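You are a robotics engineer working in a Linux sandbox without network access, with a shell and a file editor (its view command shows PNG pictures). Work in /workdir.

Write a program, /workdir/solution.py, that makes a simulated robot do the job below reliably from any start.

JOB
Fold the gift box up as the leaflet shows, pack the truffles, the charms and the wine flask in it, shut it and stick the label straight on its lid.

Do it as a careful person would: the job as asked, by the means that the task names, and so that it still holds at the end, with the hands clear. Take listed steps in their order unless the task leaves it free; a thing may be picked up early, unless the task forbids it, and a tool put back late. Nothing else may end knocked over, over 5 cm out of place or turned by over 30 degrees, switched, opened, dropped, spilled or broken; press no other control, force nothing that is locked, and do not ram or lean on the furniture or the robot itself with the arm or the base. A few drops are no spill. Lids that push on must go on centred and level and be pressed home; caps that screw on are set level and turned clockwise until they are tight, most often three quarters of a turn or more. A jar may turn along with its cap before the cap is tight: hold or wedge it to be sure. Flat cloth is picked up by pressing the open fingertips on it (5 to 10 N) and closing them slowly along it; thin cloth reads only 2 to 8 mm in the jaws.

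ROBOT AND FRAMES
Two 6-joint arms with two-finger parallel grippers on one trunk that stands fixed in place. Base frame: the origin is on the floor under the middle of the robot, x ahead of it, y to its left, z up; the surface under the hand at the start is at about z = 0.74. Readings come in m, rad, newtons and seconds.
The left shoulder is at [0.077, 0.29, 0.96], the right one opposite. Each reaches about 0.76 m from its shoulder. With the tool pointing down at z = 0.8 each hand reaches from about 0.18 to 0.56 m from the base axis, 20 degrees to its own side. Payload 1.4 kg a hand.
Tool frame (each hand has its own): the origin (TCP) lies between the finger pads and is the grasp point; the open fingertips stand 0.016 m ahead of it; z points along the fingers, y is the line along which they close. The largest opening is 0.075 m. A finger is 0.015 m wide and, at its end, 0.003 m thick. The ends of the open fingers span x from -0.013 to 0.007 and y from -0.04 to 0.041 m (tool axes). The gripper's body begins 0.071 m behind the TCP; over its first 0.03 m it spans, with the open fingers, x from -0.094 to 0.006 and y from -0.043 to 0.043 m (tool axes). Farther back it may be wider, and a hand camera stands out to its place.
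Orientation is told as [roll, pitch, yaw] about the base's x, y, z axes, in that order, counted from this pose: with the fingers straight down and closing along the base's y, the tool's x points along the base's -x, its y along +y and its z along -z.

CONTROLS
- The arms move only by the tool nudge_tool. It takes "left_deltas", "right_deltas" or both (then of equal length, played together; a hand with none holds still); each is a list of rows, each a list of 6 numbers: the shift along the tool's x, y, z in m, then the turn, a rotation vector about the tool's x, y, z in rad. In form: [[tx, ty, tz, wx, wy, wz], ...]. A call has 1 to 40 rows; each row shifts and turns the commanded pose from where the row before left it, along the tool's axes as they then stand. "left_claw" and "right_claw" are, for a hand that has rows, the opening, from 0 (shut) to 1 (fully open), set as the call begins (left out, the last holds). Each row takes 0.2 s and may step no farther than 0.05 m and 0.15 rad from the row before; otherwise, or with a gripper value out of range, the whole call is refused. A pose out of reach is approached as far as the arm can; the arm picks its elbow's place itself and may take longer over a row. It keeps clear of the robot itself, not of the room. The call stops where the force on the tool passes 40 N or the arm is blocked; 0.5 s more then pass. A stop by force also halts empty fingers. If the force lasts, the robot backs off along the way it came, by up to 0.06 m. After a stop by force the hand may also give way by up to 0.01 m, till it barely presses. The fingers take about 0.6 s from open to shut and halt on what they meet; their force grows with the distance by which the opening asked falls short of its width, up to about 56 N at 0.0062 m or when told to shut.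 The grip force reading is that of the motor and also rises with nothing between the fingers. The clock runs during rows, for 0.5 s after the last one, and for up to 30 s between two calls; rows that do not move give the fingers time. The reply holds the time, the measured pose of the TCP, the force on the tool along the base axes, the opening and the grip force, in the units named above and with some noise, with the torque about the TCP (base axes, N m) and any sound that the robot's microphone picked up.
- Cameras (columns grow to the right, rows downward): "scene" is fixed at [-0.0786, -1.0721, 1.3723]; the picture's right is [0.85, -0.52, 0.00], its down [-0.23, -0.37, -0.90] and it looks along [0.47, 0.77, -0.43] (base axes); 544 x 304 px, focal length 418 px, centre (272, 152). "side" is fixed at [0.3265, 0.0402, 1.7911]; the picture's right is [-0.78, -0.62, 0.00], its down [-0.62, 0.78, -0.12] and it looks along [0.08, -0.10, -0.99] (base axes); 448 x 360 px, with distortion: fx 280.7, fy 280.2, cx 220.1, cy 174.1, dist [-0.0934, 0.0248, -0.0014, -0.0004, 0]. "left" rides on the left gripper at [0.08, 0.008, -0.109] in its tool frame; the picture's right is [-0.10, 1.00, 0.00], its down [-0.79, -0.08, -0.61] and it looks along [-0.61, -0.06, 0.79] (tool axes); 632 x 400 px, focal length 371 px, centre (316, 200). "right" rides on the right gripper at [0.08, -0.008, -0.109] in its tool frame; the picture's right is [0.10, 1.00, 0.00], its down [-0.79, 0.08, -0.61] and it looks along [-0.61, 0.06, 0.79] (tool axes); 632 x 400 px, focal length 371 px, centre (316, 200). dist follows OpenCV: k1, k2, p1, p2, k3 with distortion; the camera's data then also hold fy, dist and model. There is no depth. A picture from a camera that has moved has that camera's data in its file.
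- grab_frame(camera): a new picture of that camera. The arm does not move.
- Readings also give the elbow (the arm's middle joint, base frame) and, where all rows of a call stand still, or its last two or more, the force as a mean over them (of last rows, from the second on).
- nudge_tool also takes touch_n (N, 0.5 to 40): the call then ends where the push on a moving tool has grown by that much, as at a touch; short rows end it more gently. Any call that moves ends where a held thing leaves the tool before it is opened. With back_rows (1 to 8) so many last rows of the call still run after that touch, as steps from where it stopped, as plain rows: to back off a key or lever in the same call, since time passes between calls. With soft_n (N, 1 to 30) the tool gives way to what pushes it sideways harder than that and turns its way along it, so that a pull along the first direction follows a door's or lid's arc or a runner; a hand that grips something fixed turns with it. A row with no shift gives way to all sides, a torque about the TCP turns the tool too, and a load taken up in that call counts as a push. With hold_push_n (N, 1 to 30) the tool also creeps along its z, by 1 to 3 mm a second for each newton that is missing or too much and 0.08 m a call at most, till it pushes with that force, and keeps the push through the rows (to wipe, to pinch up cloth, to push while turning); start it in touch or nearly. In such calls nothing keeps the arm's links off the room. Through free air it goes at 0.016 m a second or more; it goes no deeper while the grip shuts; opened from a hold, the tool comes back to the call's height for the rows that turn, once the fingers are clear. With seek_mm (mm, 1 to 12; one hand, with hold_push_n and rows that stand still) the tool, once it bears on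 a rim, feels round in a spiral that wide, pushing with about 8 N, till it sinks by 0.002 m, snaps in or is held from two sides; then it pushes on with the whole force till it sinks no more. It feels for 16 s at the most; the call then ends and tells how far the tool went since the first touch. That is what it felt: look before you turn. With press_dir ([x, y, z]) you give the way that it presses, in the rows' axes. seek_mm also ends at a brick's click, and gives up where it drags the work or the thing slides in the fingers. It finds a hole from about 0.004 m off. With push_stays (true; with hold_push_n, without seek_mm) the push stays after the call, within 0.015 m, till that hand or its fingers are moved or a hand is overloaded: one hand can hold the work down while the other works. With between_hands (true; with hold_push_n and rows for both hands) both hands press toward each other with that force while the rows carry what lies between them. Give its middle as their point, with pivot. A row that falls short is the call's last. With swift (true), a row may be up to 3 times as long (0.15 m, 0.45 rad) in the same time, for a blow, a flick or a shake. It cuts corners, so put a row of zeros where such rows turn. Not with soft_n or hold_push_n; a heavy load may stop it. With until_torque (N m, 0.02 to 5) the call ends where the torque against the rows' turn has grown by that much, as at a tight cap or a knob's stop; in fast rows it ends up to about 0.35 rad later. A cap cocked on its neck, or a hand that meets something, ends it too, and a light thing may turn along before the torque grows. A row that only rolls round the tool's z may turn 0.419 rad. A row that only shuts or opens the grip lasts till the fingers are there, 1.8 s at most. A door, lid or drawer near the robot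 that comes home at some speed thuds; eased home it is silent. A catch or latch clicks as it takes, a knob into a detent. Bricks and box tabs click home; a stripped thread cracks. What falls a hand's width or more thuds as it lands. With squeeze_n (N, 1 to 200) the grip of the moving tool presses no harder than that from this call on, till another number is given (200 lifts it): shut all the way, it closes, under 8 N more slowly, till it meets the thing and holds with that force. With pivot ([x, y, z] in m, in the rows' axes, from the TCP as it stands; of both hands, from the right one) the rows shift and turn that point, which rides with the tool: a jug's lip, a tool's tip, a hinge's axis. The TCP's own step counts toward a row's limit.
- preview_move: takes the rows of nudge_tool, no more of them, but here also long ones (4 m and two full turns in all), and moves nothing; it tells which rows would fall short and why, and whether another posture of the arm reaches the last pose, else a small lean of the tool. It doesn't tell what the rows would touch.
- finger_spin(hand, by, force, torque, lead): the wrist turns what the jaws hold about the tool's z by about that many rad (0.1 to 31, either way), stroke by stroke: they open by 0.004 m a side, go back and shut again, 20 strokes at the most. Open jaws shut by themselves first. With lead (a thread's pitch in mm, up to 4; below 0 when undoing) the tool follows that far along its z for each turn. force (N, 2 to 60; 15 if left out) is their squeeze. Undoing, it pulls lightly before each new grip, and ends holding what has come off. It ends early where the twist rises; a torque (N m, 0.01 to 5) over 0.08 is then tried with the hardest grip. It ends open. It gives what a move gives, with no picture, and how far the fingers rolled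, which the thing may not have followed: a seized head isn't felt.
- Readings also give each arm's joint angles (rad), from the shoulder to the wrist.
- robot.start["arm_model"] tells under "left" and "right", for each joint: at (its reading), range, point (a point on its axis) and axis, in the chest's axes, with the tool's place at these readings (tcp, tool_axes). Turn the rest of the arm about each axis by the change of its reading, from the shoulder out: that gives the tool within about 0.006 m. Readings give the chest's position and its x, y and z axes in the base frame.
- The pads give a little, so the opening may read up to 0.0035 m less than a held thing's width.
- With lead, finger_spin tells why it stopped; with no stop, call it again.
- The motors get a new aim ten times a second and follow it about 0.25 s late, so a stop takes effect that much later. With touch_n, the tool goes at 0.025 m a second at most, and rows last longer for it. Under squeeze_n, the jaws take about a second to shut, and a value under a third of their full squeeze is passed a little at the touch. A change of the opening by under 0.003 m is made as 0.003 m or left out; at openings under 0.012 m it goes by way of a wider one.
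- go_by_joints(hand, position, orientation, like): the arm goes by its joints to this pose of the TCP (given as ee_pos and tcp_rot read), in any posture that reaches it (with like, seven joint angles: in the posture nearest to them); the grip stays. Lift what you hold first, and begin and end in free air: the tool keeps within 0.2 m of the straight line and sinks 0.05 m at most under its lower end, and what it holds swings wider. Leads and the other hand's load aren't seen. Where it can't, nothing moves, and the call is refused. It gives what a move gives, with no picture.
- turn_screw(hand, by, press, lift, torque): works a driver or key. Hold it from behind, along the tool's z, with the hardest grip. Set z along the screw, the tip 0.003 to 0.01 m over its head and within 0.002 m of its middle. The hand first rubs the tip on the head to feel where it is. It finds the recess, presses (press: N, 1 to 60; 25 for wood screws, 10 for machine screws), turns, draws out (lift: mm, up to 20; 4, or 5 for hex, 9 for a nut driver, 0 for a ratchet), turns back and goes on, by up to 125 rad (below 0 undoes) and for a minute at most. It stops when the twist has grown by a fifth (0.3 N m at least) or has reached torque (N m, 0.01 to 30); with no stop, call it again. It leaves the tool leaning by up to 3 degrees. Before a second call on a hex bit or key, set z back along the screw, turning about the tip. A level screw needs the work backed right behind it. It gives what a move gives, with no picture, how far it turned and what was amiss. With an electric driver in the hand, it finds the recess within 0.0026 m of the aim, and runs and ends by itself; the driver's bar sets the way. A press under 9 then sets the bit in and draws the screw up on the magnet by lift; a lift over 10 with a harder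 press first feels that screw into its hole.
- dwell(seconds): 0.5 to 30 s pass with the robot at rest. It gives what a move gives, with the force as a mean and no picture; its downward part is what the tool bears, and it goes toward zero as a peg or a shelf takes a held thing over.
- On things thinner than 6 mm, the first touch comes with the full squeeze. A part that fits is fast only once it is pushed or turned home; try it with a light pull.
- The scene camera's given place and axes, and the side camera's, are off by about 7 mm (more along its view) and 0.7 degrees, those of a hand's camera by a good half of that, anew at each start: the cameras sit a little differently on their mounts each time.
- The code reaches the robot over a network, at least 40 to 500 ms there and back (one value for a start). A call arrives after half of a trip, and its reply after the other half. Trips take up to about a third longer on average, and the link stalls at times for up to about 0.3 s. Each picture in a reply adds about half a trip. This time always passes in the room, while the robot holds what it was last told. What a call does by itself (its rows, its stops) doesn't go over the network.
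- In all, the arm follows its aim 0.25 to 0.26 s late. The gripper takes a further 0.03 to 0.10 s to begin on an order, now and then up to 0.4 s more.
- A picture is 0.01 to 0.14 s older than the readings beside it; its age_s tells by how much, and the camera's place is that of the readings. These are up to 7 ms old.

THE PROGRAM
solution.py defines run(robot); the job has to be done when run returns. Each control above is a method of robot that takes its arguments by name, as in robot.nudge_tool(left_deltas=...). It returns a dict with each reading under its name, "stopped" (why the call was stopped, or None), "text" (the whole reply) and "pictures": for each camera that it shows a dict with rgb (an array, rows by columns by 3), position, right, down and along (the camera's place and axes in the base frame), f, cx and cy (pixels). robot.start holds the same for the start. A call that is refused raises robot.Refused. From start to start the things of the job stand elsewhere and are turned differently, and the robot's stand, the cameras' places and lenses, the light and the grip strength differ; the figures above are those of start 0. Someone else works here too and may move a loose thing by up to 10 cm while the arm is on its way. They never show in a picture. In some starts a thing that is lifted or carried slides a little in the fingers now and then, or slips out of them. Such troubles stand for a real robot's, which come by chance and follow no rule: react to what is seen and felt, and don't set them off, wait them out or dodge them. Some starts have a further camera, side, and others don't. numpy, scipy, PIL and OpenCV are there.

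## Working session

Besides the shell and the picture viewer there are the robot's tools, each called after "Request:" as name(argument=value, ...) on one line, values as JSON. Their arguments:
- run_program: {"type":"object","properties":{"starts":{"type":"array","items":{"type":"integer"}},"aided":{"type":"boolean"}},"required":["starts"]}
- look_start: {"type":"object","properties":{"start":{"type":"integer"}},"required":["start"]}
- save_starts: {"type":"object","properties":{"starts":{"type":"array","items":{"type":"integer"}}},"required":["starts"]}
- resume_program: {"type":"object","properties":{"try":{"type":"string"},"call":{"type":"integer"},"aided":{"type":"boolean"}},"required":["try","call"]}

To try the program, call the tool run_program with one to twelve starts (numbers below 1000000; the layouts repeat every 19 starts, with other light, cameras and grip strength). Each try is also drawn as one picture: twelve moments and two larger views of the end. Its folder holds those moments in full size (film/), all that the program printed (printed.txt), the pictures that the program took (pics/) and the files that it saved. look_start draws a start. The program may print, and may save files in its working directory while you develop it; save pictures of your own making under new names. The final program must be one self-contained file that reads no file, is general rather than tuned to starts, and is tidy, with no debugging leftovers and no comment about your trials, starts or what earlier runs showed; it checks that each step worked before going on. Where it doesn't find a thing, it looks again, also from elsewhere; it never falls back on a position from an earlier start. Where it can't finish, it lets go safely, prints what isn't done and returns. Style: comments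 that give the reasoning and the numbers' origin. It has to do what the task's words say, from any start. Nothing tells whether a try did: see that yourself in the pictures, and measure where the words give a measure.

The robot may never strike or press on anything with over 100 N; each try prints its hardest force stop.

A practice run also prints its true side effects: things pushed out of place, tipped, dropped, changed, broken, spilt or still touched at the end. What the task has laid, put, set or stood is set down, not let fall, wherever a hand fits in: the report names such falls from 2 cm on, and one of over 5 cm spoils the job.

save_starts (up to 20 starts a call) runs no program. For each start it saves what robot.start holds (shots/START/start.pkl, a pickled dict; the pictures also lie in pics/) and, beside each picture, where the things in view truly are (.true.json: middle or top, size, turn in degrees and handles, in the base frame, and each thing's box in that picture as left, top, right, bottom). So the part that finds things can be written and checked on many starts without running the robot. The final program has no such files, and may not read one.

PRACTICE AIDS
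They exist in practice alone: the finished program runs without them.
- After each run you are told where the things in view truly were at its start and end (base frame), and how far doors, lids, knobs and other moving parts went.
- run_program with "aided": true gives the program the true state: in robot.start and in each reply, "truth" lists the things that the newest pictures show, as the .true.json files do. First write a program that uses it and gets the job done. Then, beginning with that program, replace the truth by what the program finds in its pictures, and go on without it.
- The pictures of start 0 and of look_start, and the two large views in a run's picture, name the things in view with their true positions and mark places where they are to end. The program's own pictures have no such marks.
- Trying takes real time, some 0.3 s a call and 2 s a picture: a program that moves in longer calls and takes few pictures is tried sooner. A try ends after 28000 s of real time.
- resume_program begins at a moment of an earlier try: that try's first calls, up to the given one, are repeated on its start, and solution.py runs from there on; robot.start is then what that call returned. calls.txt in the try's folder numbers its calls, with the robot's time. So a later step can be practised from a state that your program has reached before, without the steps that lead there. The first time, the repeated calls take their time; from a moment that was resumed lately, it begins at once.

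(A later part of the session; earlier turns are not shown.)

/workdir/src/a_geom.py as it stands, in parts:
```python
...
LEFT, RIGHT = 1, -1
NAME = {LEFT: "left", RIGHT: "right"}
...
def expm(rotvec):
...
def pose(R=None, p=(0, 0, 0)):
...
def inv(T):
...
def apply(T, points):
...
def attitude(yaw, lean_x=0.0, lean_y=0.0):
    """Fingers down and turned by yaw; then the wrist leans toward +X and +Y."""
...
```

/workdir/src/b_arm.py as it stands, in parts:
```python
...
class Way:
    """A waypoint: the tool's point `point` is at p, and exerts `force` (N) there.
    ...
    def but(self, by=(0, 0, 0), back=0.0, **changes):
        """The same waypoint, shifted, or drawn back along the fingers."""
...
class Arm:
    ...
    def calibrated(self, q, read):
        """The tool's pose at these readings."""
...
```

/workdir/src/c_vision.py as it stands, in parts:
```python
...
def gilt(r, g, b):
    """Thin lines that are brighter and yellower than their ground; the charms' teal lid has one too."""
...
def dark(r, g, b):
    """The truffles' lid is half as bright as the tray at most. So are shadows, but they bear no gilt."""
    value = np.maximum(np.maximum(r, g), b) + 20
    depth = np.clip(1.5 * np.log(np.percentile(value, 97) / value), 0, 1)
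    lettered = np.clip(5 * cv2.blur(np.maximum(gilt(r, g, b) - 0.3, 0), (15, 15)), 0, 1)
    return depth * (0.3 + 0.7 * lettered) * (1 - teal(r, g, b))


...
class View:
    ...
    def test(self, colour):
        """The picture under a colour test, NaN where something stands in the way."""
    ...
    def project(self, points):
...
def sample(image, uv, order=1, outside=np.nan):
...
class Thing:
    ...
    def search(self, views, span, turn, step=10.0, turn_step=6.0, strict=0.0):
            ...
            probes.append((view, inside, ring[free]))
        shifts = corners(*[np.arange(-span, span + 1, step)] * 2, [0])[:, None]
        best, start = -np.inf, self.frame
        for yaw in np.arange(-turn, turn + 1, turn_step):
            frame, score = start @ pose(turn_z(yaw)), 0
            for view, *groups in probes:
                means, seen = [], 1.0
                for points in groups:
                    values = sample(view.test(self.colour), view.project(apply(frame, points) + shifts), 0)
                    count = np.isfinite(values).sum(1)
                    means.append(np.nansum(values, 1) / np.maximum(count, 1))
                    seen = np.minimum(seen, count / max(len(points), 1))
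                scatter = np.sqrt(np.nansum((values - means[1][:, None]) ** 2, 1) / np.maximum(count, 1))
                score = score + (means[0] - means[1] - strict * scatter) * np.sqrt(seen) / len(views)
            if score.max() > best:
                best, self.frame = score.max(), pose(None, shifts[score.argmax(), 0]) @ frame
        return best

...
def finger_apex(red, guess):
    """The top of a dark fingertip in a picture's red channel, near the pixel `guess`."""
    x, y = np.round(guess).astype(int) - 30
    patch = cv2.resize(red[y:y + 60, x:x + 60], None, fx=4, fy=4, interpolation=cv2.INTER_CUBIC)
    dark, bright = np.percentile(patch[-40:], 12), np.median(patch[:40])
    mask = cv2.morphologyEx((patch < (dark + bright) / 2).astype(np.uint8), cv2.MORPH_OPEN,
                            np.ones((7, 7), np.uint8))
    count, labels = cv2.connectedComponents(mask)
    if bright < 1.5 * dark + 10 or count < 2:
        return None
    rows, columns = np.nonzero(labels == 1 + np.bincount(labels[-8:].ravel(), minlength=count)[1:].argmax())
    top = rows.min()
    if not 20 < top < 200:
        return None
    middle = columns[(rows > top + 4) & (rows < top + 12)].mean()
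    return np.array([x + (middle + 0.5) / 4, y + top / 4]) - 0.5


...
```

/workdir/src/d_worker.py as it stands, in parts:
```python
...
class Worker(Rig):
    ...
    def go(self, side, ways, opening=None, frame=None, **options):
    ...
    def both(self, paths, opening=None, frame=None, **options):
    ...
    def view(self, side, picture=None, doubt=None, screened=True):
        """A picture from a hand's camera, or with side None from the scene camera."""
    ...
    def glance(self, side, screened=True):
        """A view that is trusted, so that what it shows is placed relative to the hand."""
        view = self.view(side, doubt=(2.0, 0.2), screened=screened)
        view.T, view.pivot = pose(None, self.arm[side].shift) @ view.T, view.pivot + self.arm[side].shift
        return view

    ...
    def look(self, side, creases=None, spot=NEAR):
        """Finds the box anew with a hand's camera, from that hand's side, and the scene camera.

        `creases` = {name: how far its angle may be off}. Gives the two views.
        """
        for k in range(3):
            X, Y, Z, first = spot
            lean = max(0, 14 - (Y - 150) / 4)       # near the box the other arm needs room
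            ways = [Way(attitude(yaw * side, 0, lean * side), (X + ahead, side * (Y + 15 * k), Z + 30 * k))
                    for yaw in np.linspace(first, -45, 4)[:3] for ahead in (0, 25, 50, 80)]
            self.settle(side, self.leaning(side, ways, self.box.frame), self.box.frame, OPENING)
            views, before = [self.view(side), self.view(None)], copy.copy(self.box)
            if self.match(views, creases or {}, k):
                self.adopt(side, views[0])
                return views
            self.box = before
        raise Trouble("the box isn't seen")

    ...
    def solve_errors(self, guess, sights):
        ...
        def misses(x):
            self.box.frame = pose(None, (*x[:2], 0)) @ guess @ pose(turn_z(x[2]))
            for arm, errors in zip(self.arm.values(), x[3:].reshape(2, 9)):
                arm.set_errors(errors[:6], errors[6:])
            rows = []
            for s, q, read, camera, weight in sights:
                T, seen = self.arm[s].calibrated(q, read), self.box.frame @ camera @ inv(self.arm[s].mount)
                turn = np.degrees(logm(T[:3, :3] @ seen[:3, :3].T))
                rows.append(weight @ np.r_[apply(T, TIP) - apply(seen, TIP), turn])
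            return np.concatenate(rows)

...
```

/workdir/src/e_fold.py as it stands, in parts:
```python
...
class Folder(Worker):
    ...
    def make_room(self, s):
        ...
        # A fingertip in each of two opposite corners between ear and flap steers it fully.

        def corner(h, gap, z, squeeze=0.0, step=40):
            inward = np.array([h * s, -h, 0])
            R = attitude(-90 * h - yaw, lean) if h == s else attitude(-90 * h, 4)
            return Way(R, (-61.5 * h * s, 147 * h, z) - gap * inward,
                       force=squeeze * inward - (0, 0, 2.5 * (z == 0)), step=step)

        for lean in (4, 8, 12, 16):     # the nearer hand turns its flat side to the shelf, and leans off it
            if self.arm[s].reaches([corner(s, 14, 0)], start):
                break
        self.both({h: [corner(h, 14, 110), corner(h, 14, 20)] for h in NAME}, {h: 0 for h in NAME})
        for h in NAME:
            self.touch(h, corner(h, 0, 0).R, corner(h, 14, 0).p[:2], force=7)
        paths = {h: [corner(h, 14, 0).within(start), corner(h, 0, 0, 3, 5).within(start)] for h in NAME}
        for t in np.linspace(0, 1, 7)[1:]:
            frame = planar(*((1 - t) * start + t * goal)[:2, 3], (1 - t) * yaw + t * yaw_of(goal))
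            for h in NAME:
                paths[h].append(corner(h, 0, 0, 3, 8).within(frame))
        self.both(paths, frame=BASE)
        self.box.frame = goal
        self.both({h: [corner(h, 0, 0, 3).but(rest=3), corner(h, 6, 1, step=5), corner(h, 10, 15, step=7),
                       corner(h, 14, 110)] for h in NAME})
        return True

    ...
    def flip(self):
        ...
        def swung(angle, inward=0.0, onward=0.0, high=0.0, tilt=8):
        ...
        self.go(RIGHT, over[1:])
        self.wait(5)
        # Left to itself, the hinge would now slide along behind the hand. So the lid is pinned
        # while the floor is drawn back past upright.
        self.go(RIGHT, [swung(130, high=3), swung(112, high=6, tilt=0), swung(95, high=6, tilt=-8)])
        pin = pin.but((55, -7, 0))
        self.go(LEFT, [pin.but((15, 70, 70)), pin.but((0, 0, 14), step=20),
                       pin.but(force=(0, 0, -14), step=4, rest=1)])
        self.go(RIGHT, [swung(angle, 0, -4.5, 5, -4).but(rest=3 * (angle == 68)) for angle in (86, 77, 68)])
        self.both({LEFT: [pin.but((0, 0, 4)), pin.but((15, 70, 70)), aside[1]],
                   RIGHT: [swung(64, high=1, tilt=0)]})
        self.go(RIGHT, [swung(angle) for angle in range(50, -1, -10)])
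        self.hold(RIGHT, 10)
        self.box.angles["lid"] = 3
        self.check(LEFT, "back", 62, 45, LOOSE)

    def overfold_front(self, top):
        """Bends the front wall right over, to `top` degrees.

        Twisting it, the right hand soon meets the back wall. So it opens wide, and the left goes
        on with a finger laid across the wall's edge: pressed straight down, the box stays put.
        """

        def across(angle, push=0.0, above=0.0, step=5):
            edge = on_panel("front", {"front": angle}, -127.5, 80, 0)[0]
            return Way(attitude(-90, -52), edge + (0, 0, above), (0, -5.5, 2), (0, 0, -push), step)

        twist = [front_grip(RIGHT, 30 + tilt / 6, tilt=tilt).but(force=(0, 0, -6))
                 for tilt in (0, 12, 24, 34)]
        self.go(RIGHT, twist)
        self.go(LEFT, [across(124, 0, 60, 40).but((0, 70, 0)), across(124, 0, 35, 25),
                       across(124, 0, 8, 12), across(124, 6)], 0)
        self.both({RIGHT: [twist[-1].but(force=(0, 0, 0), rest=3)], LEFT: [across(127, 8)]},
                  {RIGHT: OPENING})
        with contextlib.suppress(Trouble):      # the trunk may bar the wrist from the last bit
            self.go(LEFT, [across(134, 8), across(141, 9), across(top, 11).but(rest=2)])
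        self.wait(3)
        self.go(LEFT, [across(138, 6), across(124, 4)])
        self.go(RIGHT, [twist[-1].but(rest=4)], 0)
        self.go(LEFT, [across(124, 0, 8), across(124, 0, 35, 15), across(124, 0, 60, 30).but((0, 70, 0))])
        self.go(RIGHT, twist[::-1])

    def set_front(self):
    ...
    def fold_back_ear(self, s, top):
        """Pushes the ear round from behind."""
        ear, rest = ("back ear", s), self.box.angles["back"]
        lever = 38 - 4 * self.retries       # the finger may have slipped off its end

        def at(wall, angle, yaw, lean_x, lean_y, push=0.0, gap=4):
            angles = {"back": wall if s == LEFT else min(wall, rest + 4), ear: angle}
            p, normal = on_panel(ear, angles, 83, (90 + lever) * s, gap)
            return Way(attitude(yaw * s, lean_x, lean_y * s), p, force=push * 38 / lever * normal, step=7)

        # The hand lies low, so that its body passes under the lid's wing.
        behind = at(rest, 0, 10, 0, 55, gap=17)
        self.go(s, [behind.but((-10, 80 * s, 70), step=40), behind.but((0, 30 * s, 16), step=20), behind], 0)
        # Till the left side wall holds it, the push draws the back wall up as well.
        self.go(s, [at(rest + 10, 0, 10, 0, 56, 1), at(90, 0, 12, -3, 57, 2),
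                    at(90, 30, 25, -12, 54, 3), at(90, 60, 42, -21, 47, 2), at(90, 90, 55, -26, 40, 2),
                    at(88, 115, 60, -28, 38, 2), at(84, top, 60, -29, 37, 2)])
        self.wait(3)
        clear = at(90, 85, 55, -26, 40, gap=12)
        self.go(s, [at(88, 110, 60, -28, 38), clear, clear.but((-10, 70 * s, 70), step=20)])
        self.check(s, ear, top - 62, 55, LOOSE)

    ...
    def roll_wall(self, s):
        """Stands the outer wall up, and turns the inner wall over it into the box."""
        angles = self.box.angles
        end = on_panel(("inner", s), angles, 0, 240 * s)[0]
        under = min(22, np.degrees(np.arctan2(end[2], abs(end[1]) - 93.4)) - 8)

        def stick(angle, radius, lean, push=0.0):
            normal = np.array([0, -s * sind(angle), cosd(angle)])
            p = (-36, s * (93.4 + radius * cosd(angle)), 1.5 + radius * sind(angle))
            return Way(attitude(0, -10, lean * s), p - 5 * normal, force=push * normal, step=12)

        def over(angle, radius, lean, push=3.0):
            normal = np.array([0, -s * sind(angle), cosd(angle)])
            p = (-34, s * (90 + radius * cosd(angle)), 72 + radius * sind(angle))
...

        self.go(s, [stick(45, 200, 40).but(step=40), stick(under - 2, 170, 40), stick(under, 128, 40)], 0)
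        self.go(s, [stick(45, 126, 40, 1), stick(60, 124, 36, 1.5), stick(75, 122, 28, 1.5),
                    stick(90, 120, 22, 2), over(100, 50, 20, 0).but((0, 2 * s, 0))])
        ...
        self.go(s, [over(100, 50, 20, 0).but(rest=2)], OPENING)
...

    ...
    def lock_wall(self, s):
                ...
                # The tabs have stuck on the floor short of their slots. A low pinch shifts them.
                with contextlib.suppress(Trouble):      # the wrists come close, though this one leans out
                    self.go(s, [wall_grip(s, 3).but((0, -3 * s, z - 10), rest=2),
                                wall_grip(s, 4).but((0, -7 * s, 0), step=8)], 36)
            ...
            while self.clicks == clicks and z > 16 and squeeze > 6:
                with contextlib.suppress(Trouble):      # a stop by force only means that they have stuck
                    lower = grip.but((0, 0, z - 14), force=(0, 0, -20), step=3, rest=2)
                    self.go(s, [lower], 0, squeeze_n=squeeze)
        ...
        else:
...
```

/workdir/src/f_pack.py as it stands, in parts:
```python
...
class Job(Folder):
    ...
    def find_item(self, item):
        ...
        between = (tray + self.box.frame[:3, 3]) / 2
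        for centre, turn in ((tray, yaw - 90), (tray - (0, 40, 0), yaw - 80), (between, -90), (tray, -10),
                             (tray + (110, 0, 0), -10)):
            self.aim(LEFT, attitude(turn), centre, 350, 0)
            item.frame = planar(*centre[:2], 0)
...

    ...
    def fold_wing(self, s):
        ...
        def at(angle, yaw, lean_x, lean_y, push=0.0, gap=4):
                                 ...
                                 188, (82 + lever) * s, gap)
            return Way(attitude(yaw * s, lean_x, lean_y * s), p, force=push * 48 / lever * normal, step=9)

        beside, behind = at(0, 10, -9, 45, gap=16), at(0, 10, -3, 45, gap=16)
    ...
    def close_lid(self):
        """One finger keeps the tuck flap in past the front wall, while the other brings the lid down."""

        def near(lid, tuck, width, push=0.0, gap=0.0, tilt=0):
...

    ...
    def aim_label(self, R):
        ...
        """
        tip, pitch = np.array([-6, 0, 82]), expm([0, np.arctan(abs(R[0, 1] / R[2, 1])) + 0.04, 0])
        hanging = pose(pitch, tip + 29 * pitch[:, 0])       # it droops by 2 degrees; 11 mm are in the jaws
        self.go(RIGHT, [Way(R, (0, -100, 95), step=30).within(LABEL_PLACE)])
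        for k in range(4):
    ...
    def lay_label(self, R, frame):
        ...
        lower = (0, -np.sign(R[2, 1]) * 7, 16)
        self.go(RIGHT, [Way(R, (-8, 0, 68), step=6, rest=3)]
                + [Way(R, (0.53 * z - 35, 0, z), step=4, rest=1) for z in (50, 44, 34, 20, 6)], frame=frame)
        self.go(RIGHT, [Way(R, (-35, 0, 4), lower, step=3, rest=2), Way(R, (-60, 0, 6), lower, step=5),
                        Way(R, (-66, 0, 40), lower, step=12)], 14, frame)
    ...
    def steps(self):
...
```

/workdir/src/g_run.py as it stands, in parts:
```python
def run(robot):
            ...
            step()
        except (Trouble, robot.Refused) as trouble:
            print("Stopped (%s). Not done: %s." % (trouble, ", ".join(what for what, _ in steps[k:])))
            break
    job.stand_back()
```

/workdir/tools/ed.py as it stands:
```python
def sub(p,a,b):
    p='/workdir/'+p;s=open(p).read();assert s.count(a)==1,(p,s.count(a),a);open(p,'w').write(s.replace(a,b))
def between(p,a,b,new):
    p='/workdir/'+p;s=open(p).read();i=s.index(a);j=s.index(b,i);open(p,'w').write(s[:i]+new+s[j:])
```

```bash
cd /workdir; cat > /tmp/e2.py <<'EOF'
from ed import *
A,B,C,D,E,F,G=['src/'+n for n in 'a_geom.py b_arm.py c_vision.py d_worker.py e_fold.py f_pack.py g_run.py'.split()]
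sub(C,'''    """The truffles' lid is half as bright as the tray at most. So are shadows, but they bear no gilt."""
''','''    """The truffles' lid is half as bright as the tray at most. So are shadows, which bear no gilt."""
''')
sub(C,'''                    values = sample(view.test(self.colour), view.project(apply(frame, points) + shifts), 0)
                    count = np.isfinite(values).sum(1)
                    means.append(np.nansum(values, 1) / np.maximum(count, 1))
                    seen = np.minimum(seen, count / max(len(points), 1))
                scatter = np.sqrt(np.nansum((values - means[1][:, None]) ** 2, 1) / np.maximum(count, 1))
''','''                    uv = view.project(apply(frame, points) + shifts)
                    values = sample(view.test(self.colour), uv, 0)
                    count = np.isfinite(values).sum(1)
                    means.append(np.nansum(values, 1) / np.maximum(count, 1))
                    seen = np.minimum(seen, count / max(len(points), 1))
                squares = np.nansum((values - means[1][:, None]) ** 2, 1)
                scatter = np.sqrt(squares / np.maximum(count, 1))
''')
sub(C,'''    rows, columns = np.nonzero(labels == 1 + np.bincount(labels[-8:].ravel(), minlength=count)[1:].argmax())
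''','''    finger = 1 + np.bincount(labels[-8:].ravel(), minlength=count)[1:].argmax()     # it comes from below
    rows, columns = np.nonzero(labels == finger)
''')
sub(D,'''        view = self.view(side, doubt=(2.0, 0.2), screened=screened)
        view.T, view.pivot = pose(None, self.arm[side].shift) @ view.T, view.pivot + self.arm[side].shift
''','''        view, shift = self.view(side, doubt=(2.0, 0.2), screened=screened), self.arm[side].shift
        view.T, view.pivot = pose(None, shift) @ view.T, view.pivot + shift
''')
sub(D,'''            ways = [Way(attitude(yaw * side, 0, lean * side), (X + ahead, side * (Y + 15 * k), Z + 30 * k))
''','''            Y, Z = Y + 15 * k, Z + 30 * k           # each new look is from farther off
            ways = [Way(attitude(yaw * side, 0, lean * side), (X + ahead, side * Y, Z))
''')
sub(D,'''                T, seen = self.arm[s].calibrated(q, read), self.box.frame @ camera @ inv(self.arm[s].mount)
''','''                T = self.arm[s].calibrated(q, read)
                seen = self.box.frame @ camera @ inv(self.arm[s].mount)
''')
sub(E,'''        for lean in (4, 8, 12, 16):     # the nearer hand turns its flat side to the shelf, and leans off it
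''','''        # The nearer hand turns its flat side to the shelf, and leans off it.
        for lean in (4, 8, 12, 16):
''')
sub(E,'''        self.both({h: [corner(h, 0, 0, 3).but(rest=3), corner(h, 6, 1, step=5), corner(h, 10, 15, step=7),
                       corner(h, 14, 110)] for h in NAME})
''','''        self.both({h: [corner(h, 0, 0, 3).but(rest=3), corner(h, 6, 1, step=5),
                       corner(h, 10, 15, step=7), corner(h, 14, 110)] for h in NAME})
''')
sub(E,'''        self.go(RIGHT, [swung(angle, 0, -4.5, 5, -4).but(rest=3 * (angle == 68)) for angle in (86, 77, 68)])
''','''        self.go(RIGHT, [swung(angle, 0, -4.5, 5, -4).but(rest=3 * (angle == 68))
                        for angle in (86, 77, 68)])
''')
sub(E,'''        self.go(LEFT, [across(124, 0, 8), across(124, 0, 35, 15), across(124, 0, 60, 30).but((0, 70, 0))])
''','''        self.go(LEFT, [across(124, 0, 8), across(124, 0, 35, 15),
                       across(124, 0, 60, 30).but((0, 70, 0))])
''')
sub(E,'''            return Way(attitude(yaw * s, lean_x, lean_y * s), p, force=push * 38 / lever * normal, step=7)
''','''            R = attitude(yaw * s, lean_x, lean_y * s)
            return Way(R, p, force=push * 38 / lever * normal, step=7)
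''')
sub(E,'''        self.go(s, [behind.but((-10, 80 * s, 70), step=40), behind.but((0, 30 * s, 16), step=20), behind], 0)
''','''        self.go(s, [behind.but((-10, 80 * s, 70), step=40), behind.but((0, 30 * s, 16), step=20),
                    behind], 0)
''')
sub(E,'''        self.go(s, [stick(45, 200, 40).but(step=40), stick(under - 2, 170, 40), stick(under, 128, 40)], 0)
''','''        # The shut fingers go under the flap's free end, and raise it like a stick.
        self.go(s, [stick(45, 200, 40).but(step=40), stick(under - 2, 170, 40),
                    stick(under, 128, 40)], 0)
''')
sub(E,'''                with contextlib.suppress(Trouble):      # the wrists come close, though this one leans out
''','''                with contextlib.suppress(Trouble):      # the other wrist may bar the last bit
''')
sub(E,'''                with contextlib.suppress(Trouble):      # a stop by force only means that they have stuck
''','''                with contextlib.suppress(Trouble):      # a stop by force: the pads have stuck
''')
sub(F,'''        for centre, turn in ((tray, yaw - 90), (tray - (0, 40, 0), yaw - 80), (between, -90), (tray, -10),
                             (tray + (110, 0, 0), -10)):
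''','''        for centre, turn in ((tray, yaw - 90), (tray - (0, 40, 0), yaw - 80), (between, -90),
                             (tray, -10), (tray + (110, 0, 0), -10)):
''')
sub(F,'''            return Way(attitude(yaw * s, lean_x, lean_y * s), p, force=push * 48 / lever * normal, step=9)
''','''            R = attitude(yaw * s, lean_x, lean_y * s)
            return Way(R, p, force=push * 48 / lever * normal, step=9)
''')
sub(F,'''        """One finger keeps the tuck flap in past the front wall, while the other brings the lid down."""
''','''        """One finger keeps the tuck flap in past the front wall; the other brings the lid down."""
''')
sub(F,'''        tip, pitch = np.array([-6, 0, 82]), expm([0, np.arctan(abs(R[0, 1] / R[2, 1])) + 0.04, 0])
        hanging = pose(pitch, tip + 29 * pitch[:, 0])       # it droops by 2 degrees; 11 mm are in the jaws
''','''        # It droops by 2 degrees, and 11 of its 80 mm are in the jaws.
        tip, pitch = np.array([-6, 0, 82]), expm([0, np.arctan(abs(R[0, 1] / R[2, 1])) + 0.04, 0])
        hanging = pose(pitch, tip + 29 * pitch[:, 0])
''')
sub(F,'''        self.go(RIGHT, [Way(R, (-8, 0, 68), step=6, rest=3)]
                + [Way(R, (0.53 * z - 35, 0, z), step=4, rest=1) for z in (50, 44, 34, 20, 6)], frame=frame)
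''','''        rolling = [Way(R, (0.53 * z - 35, 0, z), step=4, rest=1) for z in (50, 44, 34, 20, 6)]
        self.go(RIGHT, [Way(R, (-8, 0, 68), step=6, rest=3)] + rolling, frame=frame)
''')
sub(G,'''        except (Trouble, robot.Refused) as trouble:
            print("Stopped (%s). Not done: %s." % (trouble, ", ".join(what for what, _ in steps[k:])))
''','''        except Exception as trouble:        # whatever it is, the hands have to let go safely
            print("Stopped (%s). Not done: %s." % (trouble, ", ".join(what for what, _ in steps[k:])))
''')
EOF
PYTHONPATH=tools python3 /tmp/e2.py; awk 'length>104{print FILENAME":"FNR": "$0}' src/[a-w]_*.py
cat > tools/final.sh <<'EOF'
#!/bin/sh
cd /workdir; cat src/[a-w]_*.py > solution.py; python3 -m py_compile solution.py
EOF
chmod +x tools/final.sh; tools/mk.sh dev/j1.py; time python3 tools/fake.py 9 2>&1 | tail -8; tools/final.sh; wc solution.py
```

```text
src/c_vision.py:368:     finger = 1 + np.bincount(labels[-8:].ravel(), minlength=count)[1:].argmax()     # it comes from below
9 t=741 340,-80,6 362,-117,5 329,-12,-1 330,50,0 362,-56,27 344,3,9  
     
  2207  13843 110335 solution.py
real	0m49.424s
user	0m49.267s
sys	0m0.145s
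```

```bash
cd /workdir; PYTHONPATH=tools python3 - <<'EOF'
from ed import *
sub('src/c_vision.py','''    finger = 1 + np.bincount(labels[-8:].ravel(), minlength=count)[1:].argmax()     # it comes from below
''','''    finger = 1 + np.bincount(labels[-8:].ravel(), minlength=count)[1:].argmax()     # from below
''')
EOF
tools/final.sh; cp solution.py old/final_v1.py
```

```text
(no output)
```

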